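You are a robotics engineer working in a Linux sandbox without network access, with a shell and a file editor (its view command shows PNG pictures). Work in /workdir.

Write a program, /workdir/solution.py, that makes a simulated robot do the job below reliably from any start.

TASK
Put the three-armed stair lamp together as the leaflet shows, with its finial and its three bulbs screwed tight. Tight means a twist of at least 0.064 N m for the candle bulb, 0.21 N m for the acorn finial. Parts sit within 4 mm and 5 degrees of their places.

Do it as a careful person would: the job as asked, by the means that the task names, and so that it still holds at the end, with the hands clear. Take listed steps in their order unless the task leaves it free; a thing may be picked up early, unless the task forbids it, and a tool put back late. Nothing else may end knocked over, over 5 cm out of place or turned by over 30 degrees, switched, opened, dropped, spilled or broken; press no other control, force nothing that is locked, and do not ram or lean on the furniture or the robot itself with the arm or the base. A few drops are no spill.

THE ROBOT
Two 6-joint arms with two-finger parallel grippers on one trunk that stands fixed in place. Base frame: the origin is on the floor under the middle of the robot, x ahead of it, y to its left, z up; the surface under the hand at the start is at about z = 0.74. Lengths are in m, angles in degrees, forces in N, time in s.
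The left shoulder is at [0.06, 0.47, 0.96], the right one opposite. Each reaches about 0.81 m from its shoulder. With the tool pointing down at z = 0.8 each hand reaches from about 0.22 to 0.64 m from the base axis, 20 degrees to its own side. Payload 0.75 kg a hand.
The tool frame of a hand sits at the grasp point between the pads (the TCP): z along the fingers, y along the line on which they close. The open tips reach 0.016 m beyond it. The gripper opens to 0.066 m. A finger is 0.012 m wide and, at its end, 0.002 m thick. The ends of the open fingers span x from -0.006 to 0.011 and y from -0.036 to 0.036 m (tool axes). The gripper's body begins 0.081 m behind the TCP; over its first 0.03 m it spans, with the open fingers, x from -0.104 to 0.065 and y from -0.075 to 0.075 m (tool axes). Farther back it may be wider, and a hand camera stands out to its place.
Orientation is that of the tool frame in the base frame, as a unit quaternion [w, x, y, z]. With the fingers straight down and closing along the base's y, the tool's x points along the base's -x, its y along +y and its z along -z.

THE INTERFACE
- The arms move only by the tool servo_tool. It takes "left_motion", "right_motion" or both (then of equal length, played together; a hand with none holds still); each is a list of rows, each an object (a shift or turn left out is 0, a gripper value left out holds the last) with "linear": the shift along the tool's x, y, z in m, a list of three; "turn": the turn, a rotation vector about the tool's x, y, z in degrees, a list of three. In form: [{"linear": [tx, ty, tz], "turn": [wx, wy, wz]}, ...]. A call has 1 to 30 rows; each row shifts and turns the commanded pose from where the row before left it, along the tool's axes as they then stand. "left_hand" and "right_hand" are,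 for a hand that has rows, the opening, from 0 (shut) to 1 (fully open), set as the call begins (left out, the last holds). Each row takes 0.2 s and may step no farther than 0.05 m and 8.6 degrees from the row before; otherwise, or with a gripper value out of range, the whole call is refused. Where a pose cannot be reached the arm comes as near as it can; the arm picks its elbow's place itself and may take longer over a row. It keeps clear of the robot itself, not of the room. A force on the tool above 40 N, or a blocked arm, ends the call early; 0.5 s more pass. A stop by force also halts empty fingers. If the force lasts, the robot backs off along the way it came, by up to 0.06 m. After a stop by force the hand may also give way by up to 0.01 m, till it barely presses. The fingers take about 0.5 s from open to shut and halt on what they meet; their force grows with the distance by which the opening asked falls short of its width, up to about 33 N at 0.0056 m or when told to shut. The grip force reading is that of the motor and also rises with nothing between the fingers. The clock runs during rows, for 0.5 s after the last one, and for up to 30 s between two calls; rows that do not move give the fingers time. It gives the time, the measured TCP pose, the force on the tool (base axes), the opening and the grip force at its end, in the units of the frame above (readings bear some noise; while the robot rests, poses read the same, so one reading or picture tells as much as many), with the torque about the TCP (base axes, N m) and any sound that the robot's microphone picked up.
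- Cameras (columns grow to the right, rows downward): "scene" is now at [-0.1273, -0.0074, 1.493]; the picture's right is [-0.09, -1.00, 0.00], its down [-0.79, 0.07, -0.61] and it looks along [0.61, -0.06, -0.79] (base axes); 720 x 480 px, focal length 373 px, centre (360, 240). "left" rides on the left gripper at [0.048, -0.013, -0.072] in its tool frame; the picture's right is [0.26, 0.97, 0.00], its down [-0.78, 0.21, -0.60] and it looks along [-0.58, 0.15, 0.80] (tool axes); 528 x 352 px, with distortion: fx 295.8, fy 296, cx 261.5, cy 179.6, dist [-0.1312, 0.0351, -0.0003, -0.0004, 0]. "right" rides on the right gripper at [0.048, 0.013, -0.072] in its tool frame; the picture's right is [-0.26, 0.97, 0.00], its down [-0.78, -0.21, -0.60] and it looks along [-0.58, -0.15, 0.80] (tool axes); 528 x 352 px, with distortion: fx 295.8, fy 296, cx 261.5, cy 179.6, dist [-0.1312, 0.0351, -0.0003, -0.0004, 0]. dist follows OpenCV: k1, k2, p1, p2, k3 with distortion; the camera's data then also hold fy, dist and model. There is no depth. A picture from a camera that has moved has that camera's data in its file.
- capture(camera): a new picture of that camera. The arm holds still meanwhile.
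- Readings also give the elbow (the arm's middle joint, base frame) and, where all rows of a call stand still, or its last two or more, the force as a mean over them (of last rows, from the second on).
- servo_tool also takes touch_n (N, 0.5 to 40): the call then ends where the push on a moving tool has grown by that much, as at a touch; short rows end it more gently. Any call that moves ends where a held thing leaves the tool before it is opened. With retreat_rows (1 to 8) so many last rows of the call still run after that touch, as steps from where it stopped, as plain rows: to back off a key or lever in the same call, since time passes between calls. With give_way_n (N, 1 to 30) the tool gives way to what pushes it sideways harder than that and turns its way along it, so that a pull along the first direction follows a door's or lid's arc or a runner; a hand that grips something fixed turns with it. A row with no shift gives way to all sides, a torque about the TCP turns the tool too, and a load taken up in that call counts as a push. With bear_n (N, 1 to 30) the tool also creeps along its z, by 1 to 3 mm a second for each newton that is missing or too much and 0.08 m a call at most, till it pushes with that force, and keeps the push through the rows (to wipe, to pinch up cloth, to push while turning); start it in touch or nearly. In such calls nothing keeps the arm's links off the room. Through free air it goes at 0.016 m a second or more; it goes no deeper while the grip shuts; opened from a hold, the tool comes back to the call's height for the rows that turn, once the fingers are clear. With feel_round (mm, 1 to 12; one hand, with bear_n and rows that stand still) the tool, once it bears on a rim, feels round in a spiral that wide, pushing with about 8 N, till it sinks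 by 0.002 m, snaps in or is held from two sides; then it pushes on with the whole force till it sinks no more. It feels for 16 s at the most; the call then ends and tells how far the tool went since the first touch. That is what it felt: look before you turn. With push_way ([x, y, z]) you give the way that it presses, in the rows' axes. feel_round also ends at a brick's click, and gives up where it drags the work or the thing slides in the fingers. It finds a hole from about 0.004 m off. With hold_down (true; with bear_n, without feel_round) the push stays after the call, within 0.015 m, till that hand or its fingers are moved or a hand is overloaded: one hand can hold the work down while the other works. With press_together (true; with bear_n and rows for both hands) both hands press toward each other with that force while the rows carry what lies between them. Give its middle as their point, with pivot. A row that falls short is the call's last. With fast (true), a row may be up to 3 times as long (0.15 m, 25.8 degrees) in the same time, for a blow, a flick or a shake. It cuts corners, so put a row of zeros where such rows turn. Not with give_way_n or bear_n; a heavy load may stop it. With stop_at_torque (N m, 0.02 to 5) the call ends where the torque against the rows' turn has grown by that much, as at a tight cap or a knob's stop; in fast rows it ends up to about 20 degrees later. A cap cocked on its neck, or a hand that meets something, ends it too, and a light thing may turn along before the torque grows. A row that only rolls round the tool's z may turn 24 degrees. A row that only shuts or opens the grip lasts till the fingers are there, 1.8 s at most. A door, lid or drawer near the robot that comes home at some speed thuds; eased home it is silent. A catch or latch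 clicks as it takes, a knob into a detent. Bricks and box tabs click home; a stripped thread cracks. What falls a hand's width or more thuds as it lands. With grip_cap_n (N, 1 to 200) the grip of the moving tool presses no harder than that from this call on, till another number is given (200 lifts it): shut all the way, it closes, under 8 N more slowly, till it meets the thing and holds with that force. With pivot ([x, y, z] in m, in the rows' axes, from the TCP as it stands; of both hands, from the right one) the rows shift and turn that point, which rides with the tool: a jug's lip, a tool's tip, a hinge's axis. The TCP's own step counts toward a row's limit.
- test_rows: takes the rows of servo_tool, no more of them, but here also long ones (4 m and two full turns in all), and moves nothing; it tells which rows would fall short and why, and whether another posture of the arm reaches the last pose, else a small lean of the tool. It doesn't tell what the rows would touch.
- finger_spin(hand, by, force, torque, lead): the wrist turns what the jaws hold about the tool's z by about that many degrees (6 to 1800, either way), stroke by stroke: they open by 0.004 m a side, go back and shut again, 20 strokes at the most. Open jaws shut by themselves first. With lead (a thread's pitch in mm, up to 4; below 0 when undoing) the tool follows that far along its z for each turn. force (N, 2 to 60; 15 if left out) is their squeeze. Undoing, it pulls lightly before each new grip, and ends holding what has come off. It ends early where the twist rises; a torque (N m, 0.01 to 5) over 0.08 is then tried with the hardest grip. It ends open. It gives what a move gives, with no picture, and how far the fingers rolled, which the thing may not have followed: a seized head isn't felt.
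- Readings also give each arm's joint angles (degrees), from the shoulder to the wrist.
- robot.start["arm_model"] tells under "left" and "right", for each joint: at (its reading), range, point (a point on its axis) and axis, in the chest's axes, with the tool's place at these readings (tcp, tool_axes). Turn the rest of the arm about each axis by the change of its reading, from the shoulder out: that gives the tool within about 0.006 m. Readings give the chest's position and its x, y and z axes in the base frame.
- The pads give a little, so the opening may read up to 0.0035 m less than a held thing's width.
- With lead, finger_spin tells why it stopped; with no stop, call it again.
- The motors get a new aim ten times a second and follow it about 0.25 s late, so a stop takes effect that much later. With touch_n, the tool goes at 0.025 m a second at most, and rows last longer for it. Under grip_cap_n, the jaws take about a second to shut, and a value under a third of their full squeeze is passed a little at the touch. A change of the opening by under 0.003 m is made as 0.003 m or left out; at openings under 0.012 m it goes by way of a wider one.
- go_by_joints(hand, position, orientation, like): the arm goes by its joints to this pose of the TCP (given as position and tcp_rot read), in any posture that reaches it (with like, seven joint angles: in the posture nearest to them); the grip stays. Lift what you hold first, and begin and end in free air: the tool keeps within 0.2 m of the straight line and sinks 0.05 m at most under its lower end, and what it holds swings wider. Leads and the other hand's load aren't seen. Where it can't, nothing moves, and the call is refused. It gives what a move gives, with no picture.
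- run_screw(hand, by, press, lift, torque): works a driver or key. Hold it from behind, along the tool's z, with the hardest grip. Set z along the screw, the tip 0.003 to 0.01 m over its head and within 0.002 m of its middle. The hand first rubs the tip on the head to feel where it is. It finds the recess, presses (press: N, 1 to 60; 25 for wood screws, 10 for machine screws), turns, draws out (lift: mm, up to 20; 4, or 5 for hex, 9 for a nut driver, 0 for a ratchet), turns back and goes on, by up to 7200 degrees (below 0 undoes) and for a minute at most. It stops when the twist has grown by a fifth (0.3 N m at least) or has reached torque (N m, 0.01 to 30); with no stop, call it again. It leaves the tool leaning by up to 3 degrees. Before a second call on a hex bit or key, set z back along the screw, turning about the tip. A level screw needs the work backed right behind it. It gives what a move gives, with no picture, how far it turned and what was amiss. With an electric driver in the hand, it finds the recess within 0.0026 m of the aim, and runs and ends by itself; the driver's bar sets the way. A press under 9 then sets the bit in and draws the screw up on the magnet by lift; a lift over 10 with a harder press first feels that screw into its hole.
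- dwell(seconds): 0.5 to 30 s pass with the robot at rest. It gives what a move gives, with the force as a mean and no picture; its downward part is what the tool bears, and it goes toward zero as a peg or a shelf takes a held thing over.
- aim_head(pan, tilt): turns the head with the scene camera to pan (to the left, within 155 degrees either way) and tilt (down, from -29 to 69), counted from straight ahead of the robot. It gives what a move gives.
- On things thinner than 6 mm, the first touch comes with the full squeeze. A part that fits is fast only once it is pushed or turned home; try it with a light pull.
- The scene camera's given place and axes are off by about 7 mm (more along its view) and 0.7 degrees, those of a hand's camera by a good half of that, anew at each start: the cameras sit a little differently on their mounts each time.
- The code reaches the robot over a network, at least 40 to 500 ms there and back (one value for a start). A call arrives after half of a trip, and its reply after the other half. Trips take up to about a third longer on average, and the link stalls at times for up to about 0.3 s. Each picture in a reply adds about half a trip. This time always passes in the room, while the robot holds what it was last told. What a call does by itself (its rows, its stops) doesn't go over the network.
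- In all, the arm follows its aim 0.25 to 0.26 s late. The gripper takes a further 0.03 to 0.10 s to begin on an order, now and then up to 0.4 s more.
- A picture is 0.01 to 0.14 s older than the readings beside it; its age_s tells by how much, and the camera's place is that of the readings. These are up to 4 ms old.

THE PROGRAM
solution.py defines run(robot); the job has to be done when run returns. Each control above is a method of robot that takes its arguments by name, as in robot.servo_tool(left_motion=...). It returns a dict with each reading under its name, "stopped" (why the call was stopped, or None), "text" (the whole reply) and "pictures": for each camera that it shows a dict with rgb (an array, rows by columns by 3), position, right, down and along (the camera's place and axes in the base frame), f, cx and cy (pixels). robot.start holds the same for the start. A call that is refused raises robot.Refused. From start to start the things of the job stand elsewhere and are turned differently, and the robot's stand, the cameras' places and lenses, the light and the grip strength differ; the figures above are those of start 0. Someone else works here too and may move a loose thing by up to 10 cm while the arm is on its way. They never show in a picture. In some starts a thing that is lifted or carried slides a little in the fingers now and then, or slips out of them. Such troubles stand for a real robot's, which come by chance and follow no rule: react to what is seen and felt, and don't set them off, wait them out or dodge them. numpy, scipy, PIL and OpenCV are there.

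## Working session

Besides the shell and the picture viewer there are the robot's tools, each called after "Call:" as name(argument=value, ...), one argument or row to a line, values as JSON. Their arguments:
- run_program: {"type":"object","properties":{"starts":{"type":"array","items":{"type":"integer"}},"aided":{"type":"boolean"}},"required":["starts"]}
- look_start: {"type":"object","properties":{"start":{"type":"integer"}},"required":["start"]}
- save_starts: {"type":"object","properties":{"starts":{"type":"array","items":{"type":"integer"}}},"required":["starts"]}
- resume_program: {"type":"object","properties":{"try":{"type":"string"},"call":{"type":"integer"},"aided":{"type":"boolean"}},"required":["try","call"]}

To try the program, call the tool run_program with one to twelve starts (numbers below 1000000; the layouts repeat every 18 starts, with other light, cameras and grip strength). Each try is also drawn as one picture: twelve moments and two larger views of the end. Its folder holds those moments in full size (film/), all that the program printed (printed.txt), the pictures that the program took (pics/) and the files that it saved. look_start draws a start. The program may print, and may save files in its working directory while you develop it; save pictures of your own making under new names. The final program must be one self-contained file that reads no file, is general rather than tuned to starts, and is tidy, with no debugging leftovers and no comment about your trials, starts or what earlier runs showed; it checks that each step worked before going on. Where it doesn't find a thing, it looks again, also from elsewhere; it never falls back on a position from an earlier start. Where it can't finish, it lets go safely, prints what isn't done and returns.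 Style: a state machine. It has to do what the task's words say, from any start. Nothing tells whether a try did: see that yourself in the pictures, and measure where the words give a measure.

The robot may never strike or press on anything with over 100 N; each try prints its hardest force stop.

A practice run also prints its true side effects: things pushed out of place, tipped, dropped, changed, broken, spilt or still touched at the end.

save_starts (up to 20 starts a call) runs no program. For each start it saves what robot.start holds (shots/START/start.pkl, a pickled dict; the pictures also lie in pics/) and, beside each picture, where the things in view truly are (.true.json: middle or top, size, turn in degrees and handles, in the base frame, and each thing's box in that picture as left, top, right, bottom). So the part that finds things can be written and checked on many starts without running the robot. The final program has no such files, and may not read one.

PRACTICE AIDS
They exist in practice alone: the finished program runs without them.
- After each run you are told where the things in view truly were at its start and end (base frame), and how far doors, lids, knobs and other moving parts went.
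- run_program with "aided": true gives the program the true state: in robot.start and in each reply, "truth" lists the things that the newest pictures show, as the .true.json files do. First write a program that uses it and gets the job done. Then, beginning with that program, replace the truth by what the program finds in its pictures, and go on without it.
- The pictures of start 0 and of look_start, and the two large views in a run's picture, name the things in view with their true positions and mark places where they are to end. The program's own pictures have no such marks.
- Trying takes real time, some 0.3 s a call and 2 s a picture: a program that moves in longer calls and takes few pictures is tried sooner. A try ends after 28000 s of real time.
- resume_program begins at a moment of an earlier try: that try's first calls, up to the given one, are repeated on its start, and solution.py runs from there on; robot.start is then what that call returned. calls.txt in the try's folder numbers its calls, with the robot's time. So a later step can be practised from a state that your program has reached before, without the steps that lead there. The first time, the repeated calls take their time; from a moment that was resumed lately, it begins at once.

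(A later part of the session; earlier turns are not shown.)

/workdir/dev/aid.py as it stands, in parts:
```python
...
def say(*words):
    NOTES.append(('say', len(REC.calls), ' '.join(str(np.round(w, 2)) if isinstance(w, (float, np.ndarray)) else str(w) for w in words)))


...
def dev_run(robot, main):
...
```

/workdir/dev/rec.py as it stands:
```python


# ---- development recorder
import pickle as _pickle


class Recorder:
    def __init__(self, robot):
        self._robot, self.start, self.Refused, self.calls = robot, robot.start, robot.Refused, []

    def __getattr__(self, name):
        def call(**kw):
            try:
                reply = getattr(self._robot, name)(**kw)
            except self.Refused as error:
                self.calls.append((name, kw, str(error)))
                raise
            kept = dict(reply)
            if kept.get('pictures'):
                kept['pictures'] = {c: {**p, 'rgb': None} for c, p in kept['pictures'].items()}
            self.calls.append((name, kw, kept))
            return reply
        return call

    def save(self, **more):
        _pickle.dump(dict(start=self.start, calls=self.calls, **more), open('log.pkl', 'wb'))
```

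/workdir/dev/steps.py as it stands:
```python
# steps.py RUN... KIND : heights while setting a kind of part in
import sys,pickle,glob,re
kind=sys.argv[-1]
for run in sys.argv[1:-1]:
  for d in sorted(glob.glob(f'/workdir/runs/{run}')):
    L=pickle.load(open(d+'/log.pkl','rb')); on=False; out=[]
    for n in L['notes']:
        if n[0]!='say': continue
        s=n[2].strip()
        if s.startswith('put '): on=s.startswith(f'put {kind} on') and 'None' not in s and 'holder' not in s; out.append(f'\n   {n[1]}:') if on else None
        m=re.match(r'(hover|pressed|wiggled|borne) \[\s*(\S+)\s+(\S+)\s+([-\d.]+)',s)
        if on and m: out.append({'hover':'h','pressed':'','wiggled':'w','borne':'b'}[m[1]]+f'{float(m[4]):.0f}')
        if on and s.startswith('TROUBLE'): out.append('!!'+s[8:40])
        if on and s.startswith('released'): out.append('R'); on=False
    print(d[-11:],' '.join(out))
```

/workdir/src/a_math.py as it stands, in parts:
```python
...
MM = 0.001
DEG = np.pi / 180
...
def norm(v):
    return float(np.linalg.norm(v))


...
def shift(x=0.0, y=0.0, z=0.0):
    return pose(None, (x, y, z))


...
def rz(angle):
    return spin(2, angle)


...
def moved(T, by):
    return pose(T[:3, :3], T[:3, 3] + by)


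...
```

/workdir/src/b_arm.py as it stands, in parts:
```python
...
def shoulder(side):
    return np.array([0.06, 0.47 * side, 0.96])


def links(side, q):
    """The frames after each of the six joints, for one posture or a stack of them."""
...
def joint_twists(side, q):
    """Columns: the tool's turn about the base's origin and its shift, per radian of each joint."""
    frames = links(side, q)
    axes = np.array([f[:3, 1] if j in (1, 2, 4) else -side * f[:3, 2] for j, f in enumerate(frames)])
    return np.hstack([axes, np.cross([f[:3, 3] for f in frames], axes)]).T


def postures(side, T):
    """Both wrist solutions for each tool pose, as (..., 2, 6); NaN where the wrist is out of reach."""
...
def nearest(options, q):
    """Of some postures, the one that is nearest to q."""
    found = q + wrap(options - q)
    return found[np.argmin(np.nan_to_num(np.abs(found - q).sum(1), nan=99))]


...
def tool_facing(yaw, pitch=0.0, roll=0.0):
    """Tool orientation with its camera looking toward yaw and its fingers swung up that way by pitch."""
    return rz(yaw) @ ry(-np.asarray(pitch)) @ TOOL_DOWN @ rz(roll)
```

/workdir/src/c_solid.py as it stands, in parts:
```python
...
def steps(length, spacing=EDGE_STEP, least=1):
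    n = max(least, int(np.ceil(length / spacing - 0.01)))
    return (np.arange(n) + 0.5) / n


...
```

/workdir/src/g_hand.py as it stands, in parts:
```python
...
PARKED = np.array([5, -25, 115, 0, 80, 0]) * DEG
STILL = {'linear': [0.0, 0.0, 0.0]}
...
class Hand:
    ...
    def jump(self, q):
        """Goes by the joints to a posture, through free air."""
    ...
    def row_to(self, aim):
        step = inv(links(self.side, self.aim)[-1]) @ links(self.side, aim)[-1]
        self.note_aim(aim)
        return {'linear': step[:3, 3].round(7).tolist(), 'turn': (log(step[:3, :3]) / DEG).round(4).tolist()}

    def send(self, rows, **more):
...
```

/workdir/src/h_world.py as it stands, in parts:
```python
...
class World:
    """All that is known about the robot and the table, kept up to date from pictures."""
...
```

```bash
cd /workdir && python3 dev/brief.py 024_start77 | sed -n 2,22p | cut -c1-250; python3 dev/lg.py 024_start77 340 395 | cut -c1-170 | head -32; python3 dev/aims.py 024_start77 362 385
```

```text
== 024_start77 1309
54 site [340. 140.] cost 15.16 False ['arm', 'cover']
54 cover 10 r p30 y60 c0.31 ->None(525,-65) c0.36 relT  lean 0/0
86 site [340. 140.] cost 9.65 False ['arm']
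86 arm 8 l p5 y180 c0.03 ->arm holder(523,354) c0.68 relT [0.55 1.16 1.96] lean 2/4
120 site [340. 140.] cost 7.16 False []
120 foot 3 l p30 y315 c0.4 !!139 the left hand was stopped: stopped in row 9 (left hand): the h
145 site [396.88 137.33] cost 9.63 True ['bulb']
145 bulb 11 r p-90 y180 c0.77 ->None(386,-129) c1.02 relT  lean 89/86
178 site [397.31 137.37] cost 4.13 True []
178 arm 7 l p25 y180 c0.58 ->foot(299,184) c1.63 relF [0.89 0.2 11.92] lean 1/2
216 arm 7 l p10 y180 c0.36 push [1.99 -1.81 1.52]
234 arm 8 l p25 y180 c0.96 ->foot(486,198) c1.4 relT [0.33 0.59 10.53] lean 2/2
267 arm 8 l p10 y180 c0.46 push [2.09 -0.58 1.32]
282 arm 9 l p20 y180 c1.04 !!294 the arm cannot be set down as it is held !!295 the arm cannot be set down as it is held ->None(452,503) c2.21 relF  lean 1/57
315 arm 9 l p-45 y90 c0.31 ->None(378,538) c1.66 relT  lean 56/57
344 arm 9 l p25 y180 c5.36 ->foot(405,26) c5.18 !!416 the arm does not find its way in ->foot(403,28) c4.88 !!473 the arm does not find its way in ->arm holder(523,272) c4.82 relT [-2.07 -1.44 0.52] lean 3/8
502 arm 9 l p20 y180 c4.43 ->foot(400,28) c5.69 !!578 the arm does not find its way in ->foot(403,29) c5.74 relF [1.73 0.93 13.38] lean 0/2
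610 arm 9 l p10 y180 c1.59 push [2.46 -3.23 1.36]
628 cover 10 r p45 y45 c1.96 ->foot(396,137) c1.06 relT [0.9 0.2 1.42] lean 0/0
675 column 14 l p0 y345 c0.0 ->foot(396,137) c0.0 relT [-0.4 0.34 2.3 ] lean 0/0
343 released True None 56.13 [([0.353, 0.562, 0.759], -1.0, 57, [0.716, 0.803])]
344 STATE choose_job
344 STATE take
344 take arm 9 left pitch 25.0 yaw 180.0 cost 5.36 [  11.     35.25  126.63  -44.96   63.07 -118.31]
353 settled [-0.2  -0.69 -0.4  -0.39 -0.38 -0.42]
354 grip 15.6 15.6
356 in hand [-6.   -0.71  0.04  0.24  3.81  0.71] sag [ 0.    1.35  0.16 -0.   -0.43  0.38]
356 STATE set_down
356 put arm on foot [404.72  26.44 857.57] cost 5.18 [ 53.02  51.41  51.74 -15.45  96.09 150.62]
363   seen [ 1.32  2.72 39.61] virtual [ 0.77  2.74 39.22] tilt [ 0.02  0.82 -0.23] F [ 5.74  4.28 -2.  ] e 0.9
365   seen [ 3.05 -2.74 36.31] virtual [ 2.74 -3.17 36.34] tilt [-8.34 -9.05  0.48] F [ 5.13  4.23 -1.6 ] e 0.8
369   hover [ 2.81 -2.39 24.27] virtual [ 2.83 -2.41 24.27] tilt [-8.32 -9.94  0.22] F [ 3.26  2.06 -0.5 ] e 0.4
370   pressed [ 2.84 -2.28 20.55] virtual [ 3.02 -3.03 17.3 ] tilt [ -8.14 -10.12   0.22] F [3.46 3.25 5.3 ] e 1.7
371   borne [-3.96  3.44 25.35] virtual [-7.59  6.34 16.96] tilt [-8.47 -9.02  0.28] F [-0.64 -3.16 -2.  ] e 1.0
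372   borne [-3.68  6.35 26.29] virtual [-14.06  12.5   21.83] tilt [-8.35 -9.39  0.  ] F [ 7.32  1.35 -0.  ] e 1.9
373   borne [-10.25  11.77  23.55] virtual [-5.21  4.51 14.98] tilt [0.12 0.45 0.93] F [-5.05 -0.52  3.4 ] e 1.5
376   seen [-10.49  12.71  36.28] virtual [-10.59  12.47  36.13] tilt [0.17 0.61 1.09] F [ 2.98  0.99 -3.7 ] e 0.9
378   seen [ 1.75 -2.42 35.29] virtual [ 1.66 -2.68 35.53] tilt [-7.04 -6.96  0.2 ] F [ 2.94  1.8  -1.6 ] e 0.4
381   hover [ 2.92 -3.14 24.68] virtual [ 2.94 -3.16 24.67] tilt [-6.79 -7.69  0.13] F [ 3.69  2.54 -0.1 ] e 0.5
382   pressed [ 4.16 -2.27 21.3 ] virtual [ 3.02 -3.04 17.3 ] tilt [-6.5  -8.15  0.03] F [ 1.58  2.49 -1.  ] e 0.6
383   borne [-4.29  5.52 28.21] virtual [-7.52  6.25 17.77] tilt [-6.74 -7.37  0.56] F [-0.42 -1.67 -1.2 ] e 0.5
384   borne [-6.68 13.07 33.18] virtual [-14.35  14.48  24.76] tilt [-6.39 -7.71  0.57] F [7.31 2.68 1.7 ] e 1.3
385   borne [-7.85 11.56 26.36] virtual [-8.01 11.08 21.79] tilt [-0.77  0.36 -0.03] F [-4.3 -2.6 -1.1] e 0.7
388   seen [-6.93 11.6  42.76] virtual [-7.39 11.67 42.76] tilt [-0.79  0.2   0.09] F [ 1.26 -0.49 -3.3 ] e 0.9
390   seen [ 4.98 -2.88 34.4 ] virtual [ 4.82 -3.13 34.41] tilt [-8.81 -9.2  -0.22] F [ 5.59  3.91 -2.3 ] e 0.8
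395   hover [ 2.72 -3.34 23.01] virtual [ 2.74 -3.36 23.  ] tilt [-8.74 -9.56 -0.36] F [ 3.8   2.74 -1.6 ] e 0.6
362 go  0 dq [  0.01   1.23  18.38   1.52 -18.12] daim [ -0.04  -1.43  20.59   1.98 -19.18] q-aim [-0.1   2.8  -0.33 -0.04  0.33] tau [ 0.2  0.5 -1.  -0.1 -1.4]
364 se  5 dq [-4.31 -4.35  6.35 10.92 -6.03] daim [-4.85 -3.86  5.94 11.2  -5.79] q-aim [ 0.44  2.32  0.09 -0.32  0.09] tau [-0.1  0.3 -1.2 -0.1 -1.3]
366 se  3 dq [-0.06 -0.07  0.98  0.4  -0.92] daim [ 0.07  0.23  0.52  0.02 -0.75] q-aim [ 0.31  2.02  0.54  0.06 -0.08] tau [ 0.   1.1  0.3  0.  -0.3]
367 se  3 dq [-0.07 -0.02  0.02  0.02 -0.75] daim [-0.18  0.52  0.44 -0.04 -0.97] q-aim [0.43 1.48 0.12 0.11 0.14] tau [ 0.   0.2 -0.3 -0.  -0.3]
368 se  3 dq [-0.16  0.02  0.74 -0.02 -0.66] daim [-0.06 -0.19  0.62 -0.01 -0.43] q-aim [ 0.33  1.69  0.24  0.1  -0.09] tau [ 0.2  0.  -0.7  0.1 -0.7]
369 se  3 dq [ 0.03 -0.    0.54 -0.   -0.7 ] daim [ 0.51  0.17  0.54  0.12 -0.66] q-aim [-0.15  1.53  0.24 -0.02 -0.13] tau [ 0.3 -0.  -0.8 -0.  -0.7]
370 se  5 dq [ 0.   -0.01  0.71 -0.02 -0.94] daim [ 0.06  0.37  1.04  0.02 -1.39] q-aim [-0.21  1.15 -0.09 -0.06  0.32] tau [-0.2 -2.9 -2.3 -0.2 -0.4]
371 se  5 dq [-0.73  0.39 -1.44 -0.66  2.05] daim [-1.74  0.46 -2.16 -0.99  2.53] q-aim [ 0.8   1.08  0.64  0.26 -0.16] tau [1.  1.3 1.1 0.3 0.4]
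372 se 13 dq [-0.24  0.04 -0.35 -0.02 -0.12] daim [-0.43  0.4   0.09 -0.14  0.66] q-aim [ 1.    0.72  0.2   0.38 -0.93] tau [ 1.9 -0.2 -1.2  0.4 -0.8]
373 se 19 dq [  3.94   3.55  -3.78 -10.51   4.24] daim [ 5.91  3.66 -3.49 -9.62  2.78] q-aim [-0.97  0.61 -0.09 -0.51  0.52] tau [-1.4 -1.2  0.4 -0.7  1.1]
374 se  3 dq [-0.01  0.01 -0.04 -0.01  0.08] daim [-1.05 -1.17 -0.58 -0.6   0.78] q-aim [ 0.06  1.79  0.45  0.09 -0.17] tau [ 0.4  0.1 -1.1  0.  -1.1]
375 se  5 dq [-0.01 -0.63 -1.2  -0.17  1.92] daim [-0.23 -1.31 -1.58 -0.23  2.27] q-aim [ 0.28  2.47  0.83  0.15 -0.52] tau [ 0.6  1.5  0.1  0.3 -0.8]
377 se  4 dq [-1.82 -2.52  2.89  8.89 -3.12] daim [-1.81 -2.4   3.39  9.38 -3.6 ] q-aim [ 0.28  2.35  0.33 -0.34 -0.05] tau [ 0.2  0.6 -0.4  0.  -0.7]
379 se  3 dq [-0.02  0.    1.1   0.24 -1.33] daim [ 0.51  0.45  0.5   0.14 -0.88] q-aim [-0.25  1.9   0.94 -0.24 -0.49] tau [ 0.   0.9 -0.9 -0.1 -1.4]
380 se  3 dq [ 0.04  0.04  0.36  0.06 -0.93] daim [ 0.03  0.46  0.46  0.02 -0.9 ] q-aim [-0.25  1.48  0.84 -0.2  -0.52] tau [-0.8  0.6 -0.1 -0.4 -0.4]
381 se  3 dq [-0.01 -0.05  0.48 -0.01 -0.41] daim [-0.46 -0.03  0.53 -0.11 -0.55] q-aim [ 0.2   1.46  0.79 -0.1  -0.38] tau [ 0.1 -0.3 -1.  -0.  -0.8]
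382 se  5 dq [-0.    0.    0.53  0.03 -1.08] daim [-0.    0.49  0.63  0.01 -1.11] q-aim [ 0.2   0.98  0.69 -0.08 -0.35] tau [-0.4  0.3 -0.4 -0.2 -0.5]
383 se  5 dq [-1.11  0.02 -1.19 -0.49  1.9 ] daim [-1.34 -0.29 -1.03 -0.76  1.48] q-aim [0.43 1.28 0.53 0.18 0.07] tau [0.5 0.7 0.6 0.2 0.2]
384 se 13 dq [-0.74 -0.02 -1.03 -0.29  0.49] daim [-0.62  0.53 -0.57 -0.21  1.14] q-aim [ 0.31  0.73  0.08  0.1  -0.59] tau [ 1.3 -1.  -1.7  0.3 -0.8]
385 se 19 dq [ 3.72  3.62 -3.42 -7.97  3.63] daim [ 4.37  3.11 -4.   -7.78  2.92] q-aim [-0.34  1.24  0.66 -0.09  0.12] tau [-0.4  1.1  1.5 -0.   0.9]
```

```bash
cd /workdir
cat exp/main.py; cat build.sh; cat src/b_arm.py
```

```text
_choose = Assembly.choose_job


def choose_job(self):
    if not any(t.doubtful or not t.known for t in self.parts):
        checkpoint(self, self.world)
    return _choose(self)


Assembly.choose_job = choose_job
Assembly.MOST_SETBACKS = 8


def main(robot):
    job = restore(robot) if RESUME else Assembly(robot)
    job.run(job.choose_job if RESUME else job.get_ready)


def run(robot):
    dev_run(robot, main)
#!/bin/bash
# build.sh [main.py]: development build; without argument the final program (dev-only lines dropped)
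cd /workdir
if [ -n "$1" ]; then cat src/*.py dev/rec.py dev/aid.py "$@" > solution.py; else cat src/*.py | grep -vE '^\s*(say|note_fit|self\.say)\(' > solution.py; fi
python3 -m py_compile solution.py && rm -rf __pycache__


# ---------------------------------------------------------------- the arms' kinematics

UPPER_ARM, ELBOW_OFFSET, FOREARM, WRIST_TO_TCP = 0.3, 0.05955, 0.3, 0.1998
JOINT_LOW = np.array([-168, -98, 22, -165, -99, -168]) * DEG
JOINT_HIGH = np.array([168, 69, 172, 165, 120, 168]) * DEG
FULL_OPENING = 0.066
TOOL_DOWN = ry(np.pi)


def shoulder(side):
    return np.array([0.06, 0.47 * side, 0.96])


def links(side, q):
    """The frames after each of the six joints, for one posture or a stack of them."""
    frame, frames = shift(*shoulder(side)), []
    for step in (rz(-side * q[..., 0]), ry(q[..., 1]), shift(ELBOW_OFFSET, 0, UPPER_ARM) @ ry(q[..., 2]),
                 shift(z=FOREARM) @ rz(-side * q[..., 3]), ry(q[..., 4]),
                 rz(-side * q[..., 5]) @ shift(z=WRIST_TO_TCP)):
        frame = frame @ step
        frames.append(frame)
    return frames


def joint_twists(side, q):
    """Columns: the tool's turn about the base's origin and its shift, per radian of each joint."""
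    frames = links(side, q)
    axes = np.array([f[:3, 1] if j in (1, 2, 4) else -side * f[:3, 2] for j, f in enumerate(frames)])
    return np.hstack([axes, np.cross([f[:3, 3] for f in frames], axes)]).T


def postures(side, T):
    """Both wrist solutions for each tool pose, as (..., 2, 6); NaN where the wrist is out of reach."""
    d = T[..., :3, 3] - WRIST_TO_TCP * T[..., :3, 2] - shoulder(side)
    span, upper = np.linalg.norm(d, axis=-1), np.hypot(UPPER_ARM, ELBOW_OFFSET)
    azimuth, slope = np.arctan2(d[..., 1], d[..., 0]), np.arccos(d[..., 2] / span)
    with np.errstate(invalid='ignore'):
        above = np.arccos((upper ** 2 + span ** 2 - FOREARM ** 2) / (2 * upper * span))
        below = np.arccos((FOREARM ** 2 + span ** 2 - upper ** 2) / (2 * FOREARM * span))
    lift = slope - above - np.arctan2(ELBOW_OFFSET, UPPER_ARM)
    M = inv(rz(azimuth) @ ry(slope + below)) @ T
    roll, twirl = np.arctan2(M[..., 1, 2], M[..., 0, 2]), np.arctan2(M[..., 2, 1], -M[..., 2, 0])
    bend = np.arccos(np.clip(M[..., 2, 2], -1, 1))
    return np.stack([np.stack([-side * azimuth, lift, slope + below - lift, wrap(flip - side * roll),
                               sign * bend, wrap(flip - side * twirl)], -1)
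                     for flip, sign in ((0, 1), (np.pi, -1))], -2)


def nearest(options, q):
    """Of some postures, the one that is nearest to q."""
    found = q + wrap(options - q)
    return found[np.argmin(np.nan_to_num(np.abs(found - q).sum(1), nan=99))]


def within_limits(q):
    return np.all((q > JOINT_LOW) & (q < JOINT_HIGH), -1)


def tool_facing(yaw, pitch=0.0, roll=0.0):
    """Tool orientation with its camera looking toward yaw and its fingers swung up that way by pitch."""
    return rz(yaw) @ ry(-np.asarray(pitch)) @ TOOL_DOWN @ rz(roll)
```

```bash
cd /workdir && cat > exp/x10.py <<'E'

def main(robot):
    world = World(robot)
    for hand in world.hands:
        hand.jump(PARKED)
    for hand in world.hands:
        for reach, z, pitch, az in ((0.3, 1.0, 0, 0), (0.38, 0.98, 0, -0.3), (0.46, 0.98, 0, -0.5), (0.53, 0.97, 0, -0.5), (0.47, 0.97, -0.4, -0.5), (0.62, 0.97, 0.5, -0.5)):
            T = shift(*shoulder(hand.side)[:2], z) @ rz(az * hand.side) @ shift(reach) @ tool_facing(0, pitch)
            hand.jump(hand.postures(T)[0])
            middle, lags = links(hand.side, hand.aim)[-1], []
            way = np.linalg.lstsq(np.linalg.solve(joint_twists(hand.side, hand.aim), np.eye(6)[:, 3:])[:3], np.array([1, 1.8, -1.8]) * DEG, rcond=None)[0]
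            for k in (1, -1, 0.9, -1.1, 1.1):
                path = np.linspace(hand.aim, nearest(postures(hand.side, moved(middle, k * way)), hand.aim), 2)[1:]
                hand.send([hand.row_to(q) for q in path] + [STILL, STILL])
                lags.append(hand.aim - hand.q)
            fr = links(hand.side, hand.q)
            say('fric', hand.name, reach, pitch, [round(float(norm((fr[k][:3, 3] - shoulder(hand.side))[:2])), 3) for k in (2, 4, 5)], np.abs(np.diff(lags, axis=0)).mean(0)[:5] / 2 / DEG, np.abs(np.diff(lags, axis=0)).std(0)[:3] / 2 / DEG, 'sag', -np.mean(lags[:4], 0)[:5] / DEG, 'way', way / MM)
        hand.jump(PARKED)


def run(robot):
    dev_run(robot, main)
E
./build.sh exp/x10.py
```

```text
(no output)
```

Call:
run_program(
  starts=[76,77,78],
  aided=true,
)

```text
start 76: the program ran to its end; ended at 104 s after 76 calls; force stops 0; side effects: none; picture: runs/025_start76/film.png
truly, at the start (base frame, m): lamp foot middle [0.502, 0.116, 0.834], turned -96.0 degrees; lamp arm middle [0.532, 0.587, 0.771], turned -83.0 degrees; fluted shade middle [0.532, -0.027, 0.78], turned 49.0 degrees; lamp arm middle [0.523, 0.428, 0.779], turned -98.0 degrees; fluted shade middle [0.329, -0.226, 0.78], turned -43.0 degrees; lamp arm middle [0.39, 0.543, 0.771], turned 48.0 degrees; fluted shade middle [0.604, -0.134, 0.78], turned 178.0 degrees; hub cover middle [0.327, 0.306, 0.754], turned -3.0 degrees; turned column middle [0.43, 0.259, 0.77], turned -61.0 degrees; candle bulb middle [0.369, -0.011, 0.753], turned -69.0 degrees; candle bulb middle [0.361, -0.097, 0.753], turned -87.0 degrees; candle bulb middle [0.456, -0.317, 0.753], turned 140.0 degrees; acorn finial middle [0.531, -0.173, 0.754], turned 4.0 degrees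; bulb holder middle [0.44, -0.15, 0.75], turned -90.0 degrees; arm holder middle [0.47, 0.416, 0.757], turned -94.0 degrees; leaflet middle [0.704, 0.13, 0.873], turned -90.0 degrees
truly, at the end (base frame, m): lamp foot middle [0.502, 0.116, 0.834], turned -96.0 degrees; lamp arm middle [0.532, 0.587, 0.771], turned -83.0 degrees; fluted shade middle [0.532, -0.027, 0.78], turned 49.0 degrees; lamp arm middle [0.523, 0.428, 0.779], turned -98.0 degrees; fluted shade middle [0.329, -0.226, 0.78], turned -43.0 degrees; lamp arm middle [0.39, 0.543, 0.771], turned 48.0 degrees; fluted shade middle [0.604, -0.134, 0.78], turned 178.0 degrees; hub cover middle [0.327, 0.306, 0.754], turned -3.0 degrees; turned column middle [0.43, 0.259, 0.77], turned -61.0 degrees; candle bulb middle [0.369, -0.011, 0.753], turned -69.0 degrees; candle bulb middle [0.361, -0.097, 0.753], turned -87.0 degrees; candle bulb middle [0.456, -0.317, 0.753], turned 140.0 degrees; acorn finial middle [0.531, -0.173, 0.754], turned 4.0 degrees; arm holder middle [0.47, 0.416, 0.757], turned -94.0 degrees

start 77: the program ran to its end; ended at 100 s after 76 calls; force stops 0; side effects: none; picture: runs/025_start77/film.png
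truly, at the start (base frame, m): lamp foot middle [0.506, 0.113, 0.834], turned 178.0 degrees; lamp arm middle [0.343, 0.5, 0.771], turned -71.0 degrees; fluted shade middle [0.553, -0.227, 0.78], turned 77.0 degrees; lamp arm middle [0.493, 0.5, 0.771], turned 180.0 degrees; fluted shade middle [0.335, -0.338, 0.78], turned -90.0 degrees; lamp arm middle [0.359, 0.277, 0.771], turned 90.0 degrees; fluted shade middle [0.665, -0.246, 0.78], turned -138.0 degrees; hub cover middle [0.321, 0.147, 0.754], turned 170.0 degrees; turned column middle [0.389, 0.369, 0.77], turned 85.0 degrees; candle bulb middle [0.348, -0.245, 0.753], turned 157.0 degrees; candle bulb middle [0.409, -0.022, 0.753], turned 159.0 degrees; candle bulb middle [0.554, -0.358, 0.753], turned 33.0 degrees; acorn finial middle [0.318, -0.099, 0.754], turned 56.0 degrees; bulb holder middle [0.44, -0.2, 0.75], turned -90.0 degrees; arm holder middle [0.489, 0.35, 0.757], turned -90.0 degrees; leaflet middle [0.701, 0.109, 0.873], turned -90.0 degrees
truly, at the end (base frame, m): lamp foot middle [0.506, 0.113, 0.834], turned 178.0 degrees; lamp arm middle [0.343, 0.5, 0.771], turned -71.0 degrees; fluted shade middle [0.553, -0.227, 0.78], turned 77.0 degrees; lamp arm middle [0.493, 0.5, 0.771], turned 180.0 degrees; fluted shade middle [0.335, -0.338, 0.78], turned -90.0 degrees; lamp arm middle [0.359, 0.277, 0.771], turned 90.0 degrees; fluted shade middle [0.665, -0.246, 0.78], turned -138.0 degrees; hub cover middle [0.321, 0.147, 0.754], turned 170.0 degrees; turned column middle [0.389, 0.369, 0.77], turned 85.0 degrees; candle bulb middle [0.348, -0.245, 0.753], turned 157.0 degrees; candle bulb middle [0.409, -0.022, 0.753], turned 159.0 degrees; candle bulb middle [0.554, -0.358, 0.753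], turned 33.0 degrees; acorn finial middle [0.318, -0.099, 0.754], turned 56.0 degrees; arm holder middle [0.489, 0.35, 0.757], turned -90.0 degrees; bulb holder middle [0.44, -0.2, 0.75], turned -90.0 degrees

start 78: the program ran to its end; ended at 125 s after 76 calls; force stops 0; side effects: none; picture: runs/025_start78/film.png
truly, at the start (base frame, m): lamp foot middle [0.492, -0.005, 0.834], turned -99.0 degrees; lamp arm middle [0.416, 0.457, 0.759], turned -101.0 degrees; fluted shade middle [0.58, -0.196, 0.78], turned 145.0 degrees; lamp arm middle [0.585, 0.418, 0.771], turned 168.0 degrees; fluted shade middle [0.339, -0.21, 0.78], turned -61.0 degrees; lamp arm middle [0.514, 0.215, 0.785], turned 2.0 degrees; fluted shade middle [0.478, -0.452, 0.78], turned -169.0 degrees; hub cover middle [0.365, 0.249, 0.754], turned -149.0 degrees; turned column middle [0.307, 0.388, 0.77], turned 160.0 degrees; candle bulb middle [0.323, -0.365, 0.753], turned 103.0 degrees; candle bulb middle [0.534, -0.321, 0.753], turned -10.0 degrees; candle bulb middle [0.334, -0.037, 0.753], turned -89.0 degrees; acorn finial middle [0.331, 0.1, 0.754], turned 144.0 degrees; bulb holder middle [0.44, -0.25, 0.75], turned -90.0 degrees; arm holder middle [0.506, 0.295, 0.757], turned -88.0 degrees; leaflet middle [0.693, 0.131, 0.873], turned -89.0 degrees
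truly, at the end (base frame, m): lamp foot middle [0.492, -0.005, 0.834], turned -99.0 degrees; lamp arm middle [0.416, 0.457, 0.759], turned -101.0 degrees; fluted shade middle [0.58, -0.196, 0.78], turned 145.0 degrees; lamp arm middle [0.585, 0.418, 0.771], turned 168.0 degrees; fluted shade middle [0.339, -0.21, 0.78], turned -61.0 degrees; lamp arm middle [0.514, 0.215, 0.785], turned 2.0 degrees; fluted shade middle [0.478, -0.452, 0.78], turned -169.0 degrees; hub cover middle [0.365, 0.249, 0.754], turned -149.0 degrees; turned column middle [0.307, 0.388, 0.77], turned 160.0 degrees; candle bulb middle [0.323, -0.365, 0.753], turned 103.0 degrees; candle bulb middle [0.534, -0.321, 0.753], turned -10.0 degrees; candle bulb middle [0.334, -0.037, 0.753], turned -89.0 degrees; acorn finial middle [0.331, 0.1, 0.754], turned 144.0 degrees; bulb holder middle [0.44, -0.25, 0.75], turned -90.0 degrees; arm holder middle [0.506, 0.295, 0.757], turned -88.0 degrees
```

```bash
cd /workdir && for s in 76 77 78; do python3 dev/lg.py 025_start$s | cut -c1-150 | sed 's/fric //'; done
```

```text
8 left 0.3 0 [0.02, 0.312, 0.31] [0.29 0.48 0.58 0.01 0.02] [0.05 0.09 0.09] sag [ 0.15  0.61  0.46 -0.11  0.12] way [ 9.62 -5.23 -0.24]
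14 left 0.38 0 [0.1, 0.391, 0.391] [0.2  0.55 0.42 0.01 0.04] [0.05 0.09 0.11] sag [ 0.02  0.94  0.6   0.02 -0.16] way [ 6.79 -9.1  -2.77]
20 left 0.46 0 [0.172, 0.47, 0.469] [0.1  0.57 0.33 0.02 0.04] [0.02 0.07 0.12] sag [-0.03  0.91  0.94 -0.01 -0.2 ] way [  3.29 -10.96  -5.09]
26 left 0.53 0 [0.238, 0.538, 0.538] [0.05 0.66 0.26 0.02 0.06] [0.04 0.04 0.12] sag [-0.    1.3   0.54  0.   -0.06] way [  1.24 -11.14  -7.19]
32 left 0.47 -0.4 [0.255, 0.554, 0.477] [0.12 0.92 0.68 0.06 0.12] [0.03 0.04 0.11] sag [-0.08  1.34  0.35  0.09 -0.14] way [  0.44 -11.08  -7.77
38 left 0.62 0.5 [0.23, 0.53, 0.625] [0.03 0.77 0.43 0.09 0.07] [0.02 0.03 0.11] sag [-0.19  1.51  0.34  0.26  0.17] way [  1.56 -11.16  -6.9 ]
45 right 0.3 0 [0.02, 0.311, 0.309] [0.34 0.47 0.59 0.03 0.04] [0.01 0.05 0.06] sag [-0.05  0.63  0.6   0.05 -0.  ] way [ 9.63  5.2  -0.24]
51 right 0.38 0 [0.1, 0.391, 0.39] [0.36 0.56 0.49 0.04 0.02] [0.01 0.02 0.05] sag [ 0.02  0.75  0.7  -0.02  0.1 ] way [ 6.8   9.09 -2.78]
57 right 0.46 0 [0.173, 0.471, 0.468] [0.27 0.68 0.53 0.01 0.06] [0.05 0.07 0.14] sag [0.02 1.37 0.06 0.06 0.47] way [ 3.28 10.97 -5.08]
63 right 0.53 0 [0.237, 0.537, 0.536] [0.23 0.8  0.52 0.04 0.05] [0.04 0.12 0.17] sag [-0.09  1.47  0.29 -0.01  0.22] way [ 1.24 11.15 -7.18]
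69 right 0.47 -0.4 [0.255, 0.555, 0.478] [0.15 0.78 0.42 0.09 0.04] [0.03 0.12 0.23] sag [-0.01  1.49  0.24 -0.17 -0.05] way [ 0.49 11.08 -7.74]
75 right 0.62 0.5 [0.231, 0.531, 0.626] [0.21 0.86 0.53 0.14 0.04] [0.06 0.1  0.19] sag [ 0.05  1.51  0.46 -0.22  0.19] way [ 1.55 11.15 -6.93]
8 left 0.3 0 [0.017, 0.309, 0.307] [0.32 0.42 0.42 0.02 0.04] [0.06 0.08 0.08] sag [-0.13  0.43  0.67 -0.13  0.11] way [ 9.65 -5.15 -0.21]
14 left 0.38 0 [0.101, 0.391, 0.391] [0.36 0.49 0.38 0.04 0.02] [0.04 0.03 0.08] sag [ 0.26  0.96  0.53  0.09 -0.02] way [ 6.83 -9.06 -2.78]
20 left 0.46 0 [0.175, 0.473, 0.472] [0.24 0.73 0.42 0.02 0.03] [0.03 0.05 0.08] sag [-0.09  1.26  0.29 -0.07 -0.01] way [  3.24 -10.97  -5.11]
26 left 0.53 0 [0.237, 0.537, 0.536] [0.21 0.81 0.38 0.03 0.04] [0.07 0.08 0.14] sag [-0.2   1.17  1.06 -0.16 -0.46] way [  1.25 -11.14  -7.19]
32 left 0.47 -0.4 [0.256, 0.555, 0.477] [0.14 0.76 0.27 0.09 0.09] [0.04 0.04 0.15] sag [-0.23  1.32  0.24  0.03  0.07] way [  0.44 -11.07  -7.78
38 left 0.62 0.5 [0.228, 0.527, 0.623] [0.22 0.73 0.33 0.14 0.12] [0.05 0.08 0.13] sag [ 0.01  1.03  1.62 -0.14 -0.55] way [  1.57 -11.15  -6.9 ]
45 right 0.3 0 [0.02, 0.311, 0.308] [0.2  0.41 0.5  0.01 0.06] [0.04 0.03 0.09] sag [-0.12  0.7   0.46  0.03  0.14] way [ 9.65  5.17 -0.26]
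51 right 0.38 0 [0.101, 0.391, 0.39] [0.22 0.68 0.55 0.01 0.02] [0.03 0.05 0.05] sag [ 0.04  0.79  0.7  -0.04  0.03] way [ 6.77  9.11 -2.8 ]
57 right 0.46 0 [0.172, 0.47, 0.47] [0.12 0.67 0.46 0.02 0.04] [0.07 0.13 0.13] sag [ 0.06  0.91  0.9  -0.15 -0.27] way [ 3.33 10.95 -5.07]
63 right 0.53 0 [0.239, 0.539, 0.539] [0.06 0.88 0.55 0.01 0.11] [0.07 0.07 0.17] sag [-0.07  1.57  0.16  0.22  0.2 ] way [ 1.26 11.14 -7.19]
69 right 0.47 -0.4 [0.255, 0.555, 0.476] [0.09 0.88 0.5  0.1  0.11] [0.06 0.16 0.3 ] sag [ 0.07  1.92 -0.53  0.02  0.53] way [ 0.41 11.08 -7.76]
75 right 0.62 0.5 [0.23, 0.53, 0.626] [0.1  0.8  0.36 0.12 0.12] [0.05 0.14 0.23] sag [-0.    1.17  1.1   0.18 -0.2 ] way [ 1.56 11.16 -6.9 ]
8 left 0.3 0 [0.02, 0.311, 0.308] [0.18 0.38 0.55 0.02 0.06] [0.04 0.03 0.03] sag [ 0.17  0.51  0.65 -0.06  0.  ] way [ 9.64 -5.21 -0.28]
14 left 0.38 0 [0.102, 0.393, 0.392] [0.22 0.52 0.59 0.02 0.05] [0.05 0.07 0.09] sag [ 0.13  0.88  0.6  -0.18 -0.04] way [ 6.83 -9.06 -2.77]
20 left 0.46 0 [0.174, 0.471, 0.47] [0.15 0.69 0.59 0.01 0.03] [0.03 0.04 0.08] sag [-0.11  1.15  0.7   0.05 -0.19] way [  3.3  -10.96  -5.09]
26 left 0.53 0 [0.239, 0.539, 0.537] [0.07 0.75 0.45 0.01 0.05] [0.05 0.08 0.15] sag [ 0.04  1.57  0.13 -0.12  0.27] way [  1.28 -11.14  -7.19]
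32 left 0.47 -0.4 [0.255, 0.555, 0.477] [0.07 0.79 0.58 0.09 0.06] [0.05 0.07 0.11] sag [ 0.01  1.19  0.74  0.1  -0.25] way [  0.46 -11.08  -7.74
38 left 0.62 0.5 [0.229, 0.528, 0.623] [0.04 0.81 0.56 0.08 0.02] [0.05 0.05 0.07] sag [-0.06  1.41  0.45  0.12  0.42] way [  1.55 -11.16  -6.91]
45 right 0.3 0 [0.021, 0.313, 0.31] [0.21 0.48 0.51 0.02 0.02] [0.03 0.02 0.01] sag [-0.03  0.83  0.35  0.02  0.06] way [ 9.64  5.2  -0.28]
51 right 0.38 0 [0.099, 0.39, 0.39] [0.21 0.59 0.47 0.02 0.03] [0.03 0.07 0.08] sag [-0.01  0.87  0.63 -0.05 -0.11] way [ 6.81  9.08 -2.77]
57 right 0.46 0 [0.172, 0.469, 0.469] [0.14 0.71 0.5  0.01 0.03] [0.02 0.08 0.11] sag [-0.06  1.14  0.49  0.08 -0.13] way [ 3.3  10.96 -5.08]
63 right 0.53 0 [0.239, 0.539, 0.538] [0.11 0.8  0.53 0.02 0.05] [0.04 0.01 0.08] sag [ 0.02  1.46  0.33 -0.04  0.14] way [ 1.22 11.14 -7.2 ]
69 right 0.47 -0.4 [0.253, 0.552, 0.476] [0.07 0.96 0.75 0.1  0.15] [0.06 0.15 0.33] sag [-0.    1.21  0.66 -0.02 -0.15] way [ 0.49 11.08 -7.74]
75 right 0.62 0.5 [0.23, 0.53, 0.625] [0.1  0.79 0.45 0.12 0.11] [0.07 0.09 0.24] sag [-0.08  1.29  0.82  0.01 -0.04] way [ 1.55 11.15 -6.92]
```

```bash
cd /workdir && python3 dev/lg.py 024_start78 864 869 -f | cut -c1-60; python3 dev/lg.py 024_start72 897 900 -f | cut -c1-60; for s in 73 80; do python3 dev/brief.py 024_start$s | grep "!!" | cut -c1-250; done;  python3 dev/brief.py 024_start76 | grep "!!" | cut -c1-300; python3 dev/lg.py 024_start77 128 146 -c | cut -c1-330 | tail -22
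```

```text
866   fit foot#3 s0.76 n47 [ 0.2 -0.   0.   0.   2.4  1.1] s
866   fit arm#7 s0.73 n91 [ 0.5  0.4 -0.4 -0.6 -0.6 -1.6] si
866   fit bulb#13 s0.28 n17 [-0.  -0.   0.   1.   0.3 -0.1] 
866   fit shade#4 s0.75 n373 [ 0.1  0.2 -0.  -0.4 -0.6  1. ]
866   fit arm#9 s0.15 n64 [-0.1  0.  -0.2  0.2  0.6 -0.2] si
866   seen [  1.53   8.6  113.2 ] virtual [  3.4    4.72 113
866 TROUBLE the arm is not where it was
866 STATE recover
867 STATE put_aside
867 STATE set_down
867 put shade on arm [250.28  24.32 828.83] cost 0.27 [69.11
869   fit foot#3 s0.80 n61 [ 0.  -0.  -0.1  0.7  0.9 -0. ] s
869   fit arm#7 s0.71 n121 [ 0.4  0.4 -0.3  0.2 -0.2 -1. ] s
869   fit bulb#13 s0.28 n23 [ 0.   0.3  0.1  1.9 -0.4 -0.3] 
869   fit bulb#12 s0.72 n15 [ 0.1  0.1 -0.  -0.  -0.9 -0.6] 
869   fit shade#4 s0.73 n360 [ 0.2 -0.2  0.  -0.3 -0.5  0.8]
869   fit arm#9 s0.11 n64 [-0.   0.   0.2  0.6 -0.  -0.2] si
869   seen [ -1.3    3.1  117.81] virtual [  1.03   2.39 118
869 TROUBLE the arm is not where it was
869 STATE recover
899   fit foot#3 s0.74 n36 [ 0.  -0.1 -0.   0.9  0.2  0.3] s
899   fit bulb#12 s0.14 n21 [-0.  -0.   0.   0.7 -0.1  0.1] 
899   fit shade#6 s0.61 n17 [-0.2  0.2  0.  -0.4 -0.4 -1.3] 
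899   fit shade#4 s0.75 n383 [-0.1 -0.2  0.   0.  -0.7  0.6]
899   fit arm#8 s0.13 n68 [ 0.1 -0.  -0.1 -0.1  0.5 -0.2] si
899   seen [  0.45   0.33 115.43] virtual [  2.93   0.01 115
899 TROUBLE the arm is not where it was
899 STATE recover
900 STATE put_aside
900 STATE set_down
900 put shade on arm [275.18 -24.49 828.49] cost 0.24 [ 61.2
288 arm 9 l p10 y180 c0.35 !!292 the left hand has run into something
287 arm 9 l p10 y180 c0.36 !!291 the left hand has run into something
976 shade 5 l p-15 y330 c0.46 ->arm(293,234) c0.07 !!1057 the shade does not find its way in ->arm(294,233) c0.41 relT [1.08 1.15 -1.71] lean 0/0
121 foot 3 l p30 y345 c0.36 !!139 the left hand was stopped: stopped in row 5 (left hand): the h
468 finial 15 r p-68 y180 c1.02 !!473 the right arm cannot follow that path
1032 shade 4 r p-52 y90 c0.93 ->arm(329,219) c6.3 !!1081 the right arm is at the end of its reach !!1082 the shade cannot be set down as it is held ->None(331,-379) c1.22 relT  lean 0/0
136 > capture left
136 drag [-109.9     3.68   -0.  ] 30.78 [ 8.7 -1.2 -4.7]
137 > servo_tool left rows8 {} t213 p[405.7 125.3 855. ] F[ 9.1 -1.9 -7.6] M[-0.07 -0.04 -0.03] w7.6 g29 
138 > capture left
138 drag [-76.72   2.72  -0.  ] 33.9 [ 9.1 -1.9 -7.6]
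139 > servo_tool left rows9 {} t216 p[359.3 114.  860.4] F[-0.7  1.   0.1] M[-0.02 -0.02  0.01] w0.0 g20 stopped in row 9 (left hand): the held thing left the tool; the commanded pose is now the measured one
139 TROUBLE the left hand was stopped: stopped in row 9 (left hand): the held thing left the tool; the commanded pose is now the measured one
139 STATE recover
140 > dwell right rows0 {'seconds': 0.5} t217 p[ 316.7 -448.1 1063. ] F[ 0.5  0.6 -0.6] M[0.01 0.01 0.  ] w46.8 g0 
141 > servo_tool left rows3 {'left_hand': 0.44848484848484843, 'grip_cap_n': 200} t219 p[359.6 113.6 860.6] F[-0.1 -0.2  0.7] M[-0.02  0.05  0.05] w30.0 g0 
142 > servo_tool left rows8 {} t221 p[327.6 109.7 917.9] F[ 1.4 -2.  -2.2] M[-0.04 -0.02 -0.02] w30.0 g0 
142 STATE choose_job
142 STATE inspect
143 > go_by_joints left rows0 {} t222 p[316.5 106.7 910.9] F[-0.6  1.8 -0.3] M[-0.03 -0.06  0.04] w30.0 g0 
144 > servo_tool left rows3 {'left_hand': 1.0, 'grip_cap_n': 200} t224 p[315.9 106.9 911.3] F[-1.2  3.4  0. ] M[ 0.03 -0.04  0.03] w66.0 g0 
145 > capture left
145 find foot 3 0.91 [396.88 137.34 833.92]
145 STATE choose_job
145 site [396.88 137.33] cost 9.63 True ['bulb']
145 STATE take
145 take bulb 11 right pitch -90.0 yaw 180.0 cost 0.77 [  52.     57.01   54.6    -0.06   66.92 -104.01]
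146 > go_by_joints left rows0 {} t229 p[ 378.8  295.7 1004.7] F[ 3.2 -1.3  0.9] M[ 0.   -0.03  0.03] w66.0 g0 
```

```bash
cd /workdir && rm -f tmp/a.png; python3 dev/ov.py 024_start78 "[866,869]" 2 1.5 | tail -1; python3 dev/lg.py 024_start73 286 296 -c | cut -c1-200; python3 dev/aims.py 024_start73 286 296;  python3 dev/aims.py 024_start80 286 295; python3 dev/lg.py 024_start76 468 476 -c | cut -c1-200
```

```text
['866 right', '869 right']
286 > servo_tool left rows7 {} t494 p[326.4  79.9 899.3] F[-0.8  0.3 -1.7] M[-0.01 -0.02  0.03] w37.2 g0 
287 > capture left
287 released True [-0.91  2.12 11.01] 0.31 [([0.302, 0.122, 0.826], 123.0, 2, [0.79, 0.862])]
288 > capture scene
288 STATE choose_job
288 STATE fasten
288 take arm 9 left pitch 10.0 yaw 180.0 cost 0.35 [54.93 25.18 96.32  3.04 46.18  1.89]
289 > servo_tool left rows7 {'left_hand': 0.0, 'grip_cap_n': 5} t500 p[327.1  79.8 901.6] F[ 1.4 -0.7 -1.7] M[ 0.07  0.02 -0.02] w0.0 g12 
290 > go_by_joints left rows0 {} t501 p[332.2  68.1 917.9] F[-1.1  3.7  0.5] M[0.   0.   0.01] w0.0 g12 
291 > capture left
292 > servo_tool left rows3 {} t503 p[331.8  67.5 898.3] F[-4.3  6.8  8.2] M[-0.25 -0.16 -0.02] w0.0 g12 
292 TROUBLE the left hand has run into something
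292 STATE recover
293 > dwell right rows0 {'seconds': 0.5} t505 p[ 317.  -448.7 1061.3] F[ 0.4 -0.1 -0.2] M[-0.02  0.04 -0.02] w66.0 g0 
294 > servo_tool left rows7 {'left_hand': 0.0, 'grip_cap_n': 5} t507 p[331.9  67.2 896.5] F[-3.5  5.4  6.6] M[-0.2  -0.09 -0.03] w0.0 g12 
295 > servo_tool left rows7 {} t509 p[329.3  68.7 942.3] F[-0.4  0.8 -2.2] M[-0.05  0.01 -0.04] w0.0 g12 
295 STATE choose_job
295 STATE fasten
295 take arm 9 left pitch 15.0 yaw 180.0 cost 1.11 [ 54.9   22.66 101.45   3.22  38.58   1.82]
296 > servo_tool left rows7 {'left_hand': 0.0, 'grip_cap_n': 5} t511 p[329.4  68.3 943.2] F[ 0.7 -0.5 -1.7] M[-0.1   0.02 -0.04] w0.0 g12 
286 se  7 dq [-0.01 -5.89 -2.13 -0.15  8.2 ] daim [ 0.23 -6.38 -2.91 -0.29  8.53] q-aim [-0.16  1.65  1.21  0.08 -0.16] tau [0.2 0.8 0.8 0.  0.3]
289 se  7 dq [ 0.13 -0.2  -0.2  -0.99  0.27] daim [ 0.  0.  0.  0. -0.] q-aim [-0.02  1.45  1.01 -0.91  0.11] tau [-0.3  0.8  0.2 -0.1 -0. ]
290 go  0 dq [ -0.06   7.41 -18.82  -0.25  26.56] daim [  0.15   8.56 -19.08  -1.19  27.14] q-aim [-0.24  0.3   1.27  0.03 -0.46] tau [-0.6 -0.1  0.9 -0.2  0.7]
292 se  3 dq [ 0.1   1.83  1.04  0.01 -2.23] daim [ 0.08  2.2   2.54  0.31 -3.85] q-aim [-0.21 -0.07 -0.23 -0.27  1.15] tau [-0.1 -3.8 -0.3 -0.   0.9]
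294 se  7 dq [ 0.01  0.14  0.17  0.02 -0.4 ] daim [ 0.  0.  0. -0.  0.] q-aim [-0.2   0.06 -0.06 -0.24  0.75] tau [-0.  -3.  -0.3  0.   0.8]
295 se  7 dq [ 0.13 -3.11 -4.54 -0.21  8.4 ] daim [ 0.07 -4.79 -5.81 -0.29  9.3 ] q-aim [-0.14  1.74  1.21 -0.17 -0.16] tau [-0.   1.   0.9 -0.   0.2]
296 se  7 dq [ 0.03 -0.06 -0.08 -0.03  0.03] daim [-0. -0.  0. -0.  0.] q-aim [-0.11  1.69  1.13 -0.21 -0.13] tau [-0.1  0.7  0.3 -0.  -0.2]
286 se  3 dq [-0.02 -0.05 -0.07 -0.2   0.27] daim [ 0. -0. -0. -0.  0.] q-aim [0.19 1.29 0.89 0.   0.17] tau [0.2 0.4 0.6 0.2 0.2]
288 se  7 dq [-0.14 -0.17 -0.18 -0.19 -0.02] daim [ 0.  0.  0. -0.  0.] q-aim [ 0.06  1.12  0.71 -0.18  0.15] tau [ 0.1  0.8  0.5  0.1 -0.1]
289 go  0 dq [ 3.27 11.44 -9.42  5.27 -9.97] daim [  3.54  12.25  -9.76   5.47 -10.24] q-aim [-0.21  0.3   1.05 -0.38  0.42] tau [-0.1  0.5  1.2 -0.1  0.6]
291 se  3 dq [-0.59  1.66  1.52  0.9  -3.84] daim [-0.48  2.1   2.47  0.64 -4.31] q-aim [-0.33 -0.14  0.11 -0.12  0.88] tau [-0.4 -3.9 -0.1 -0.1  1.2]
293 se  7 dq [ 0.    0.01  0.12  0.01 -0.1 ] daim [ 0.  0.  0.  0. -0.] q-aim [-0.32 -0.12  0.23 -0.11  0.78] tau [-0.3 -3.4  0.2 -0.1  1.2]
294 se  7 dq [-0.22 -3.9  -4.03 -0.3   8.1 ] daim [-0.67 -5.62 -5.05 -0.52  9.05] q-aim [ 0.12  1.6   1.25  0.1  -0.17] tau [0.3 0.5 0.4 0.  0.1]
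295 se  7 dq [ 0.04 -0.04 -0.14  0.05 -0.  ] daim [-0. -0. -0.  0. -0.] q-aim [ 0.16  1.56  1.1   0.15 -0.17] tau [0.3 0.7 0.6 0.  0.1]
468 > capture scene
468 STATE choose_job
468 STATE take
468 take finial 15 right pitch -67.5 yaw 180.0 cost 1.02 [  31.12   58.37   51.89    3.55   72.6  -152.17]
469 > servo_tool right rows3 {'right_hand': 0.7666666666666666, 'grip_cap_n': 200} t755 p[ 316.  -375.6  857.9] F[ 0.8 -0.7 -1.1] M[ 0.03 -0.02  0.02] w51.0 g0 
470 > go_by_joints right rows0 {} t756 p[ 417.  -304.8  864.7] F[-2.9 -1.   0.5] M[ 0.   -0.02 -0.02] w51.0 g0 
471 > go_by_joints right rows0 {} t758 p[ 492.6 -232.1  848.9] F[-4.2 -3.3  0.2] M[ 0.   -0.03 -0.05] w51.0 g0 
472 > go_by_joints right rows0 {} t760 p[ 534.9 -172.4  812. ] F[-5.2 -2.7  0.1] M[ 0.02 -0.08 -0.03] w51.0 g0 
473 > capture right
473 revise finial 0.93 0.93 1.0
473 TROUBLE the right arm cannot follow that path
473 STATE recover
474 > dwell right rows0 {'seconds': 0.5} t762 p[ 535.1 -171.9  812.1] F[-4.5 -2.8  0.2] M[ 0.01 -0.06 -0.04] w51.0 g0 
475 > servo_tool right rows3 {'right_hand': 0.7666666666666666, 'grip_cap_n': 200} t764 p[ 535.2 -171.7  812.1] F[-4.5 -2.9  0.7] M[ 0.   -0.02 -0.03] w51.0 g0 
476 > servo_tool right rows7 {} t766 p[ 535.6 -170.4  853.7] F[-0.3  0.1 -1.3] M[ 0.02 -0.05  0.  ] w51.0 g0 
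476 STATE choose_job
476 STATE take
476 take finial 15 right pitch 75.0 yaw 15.0 cost 3.27 [25.06 62.48 45.69 20.13 79.65  9.77]
```

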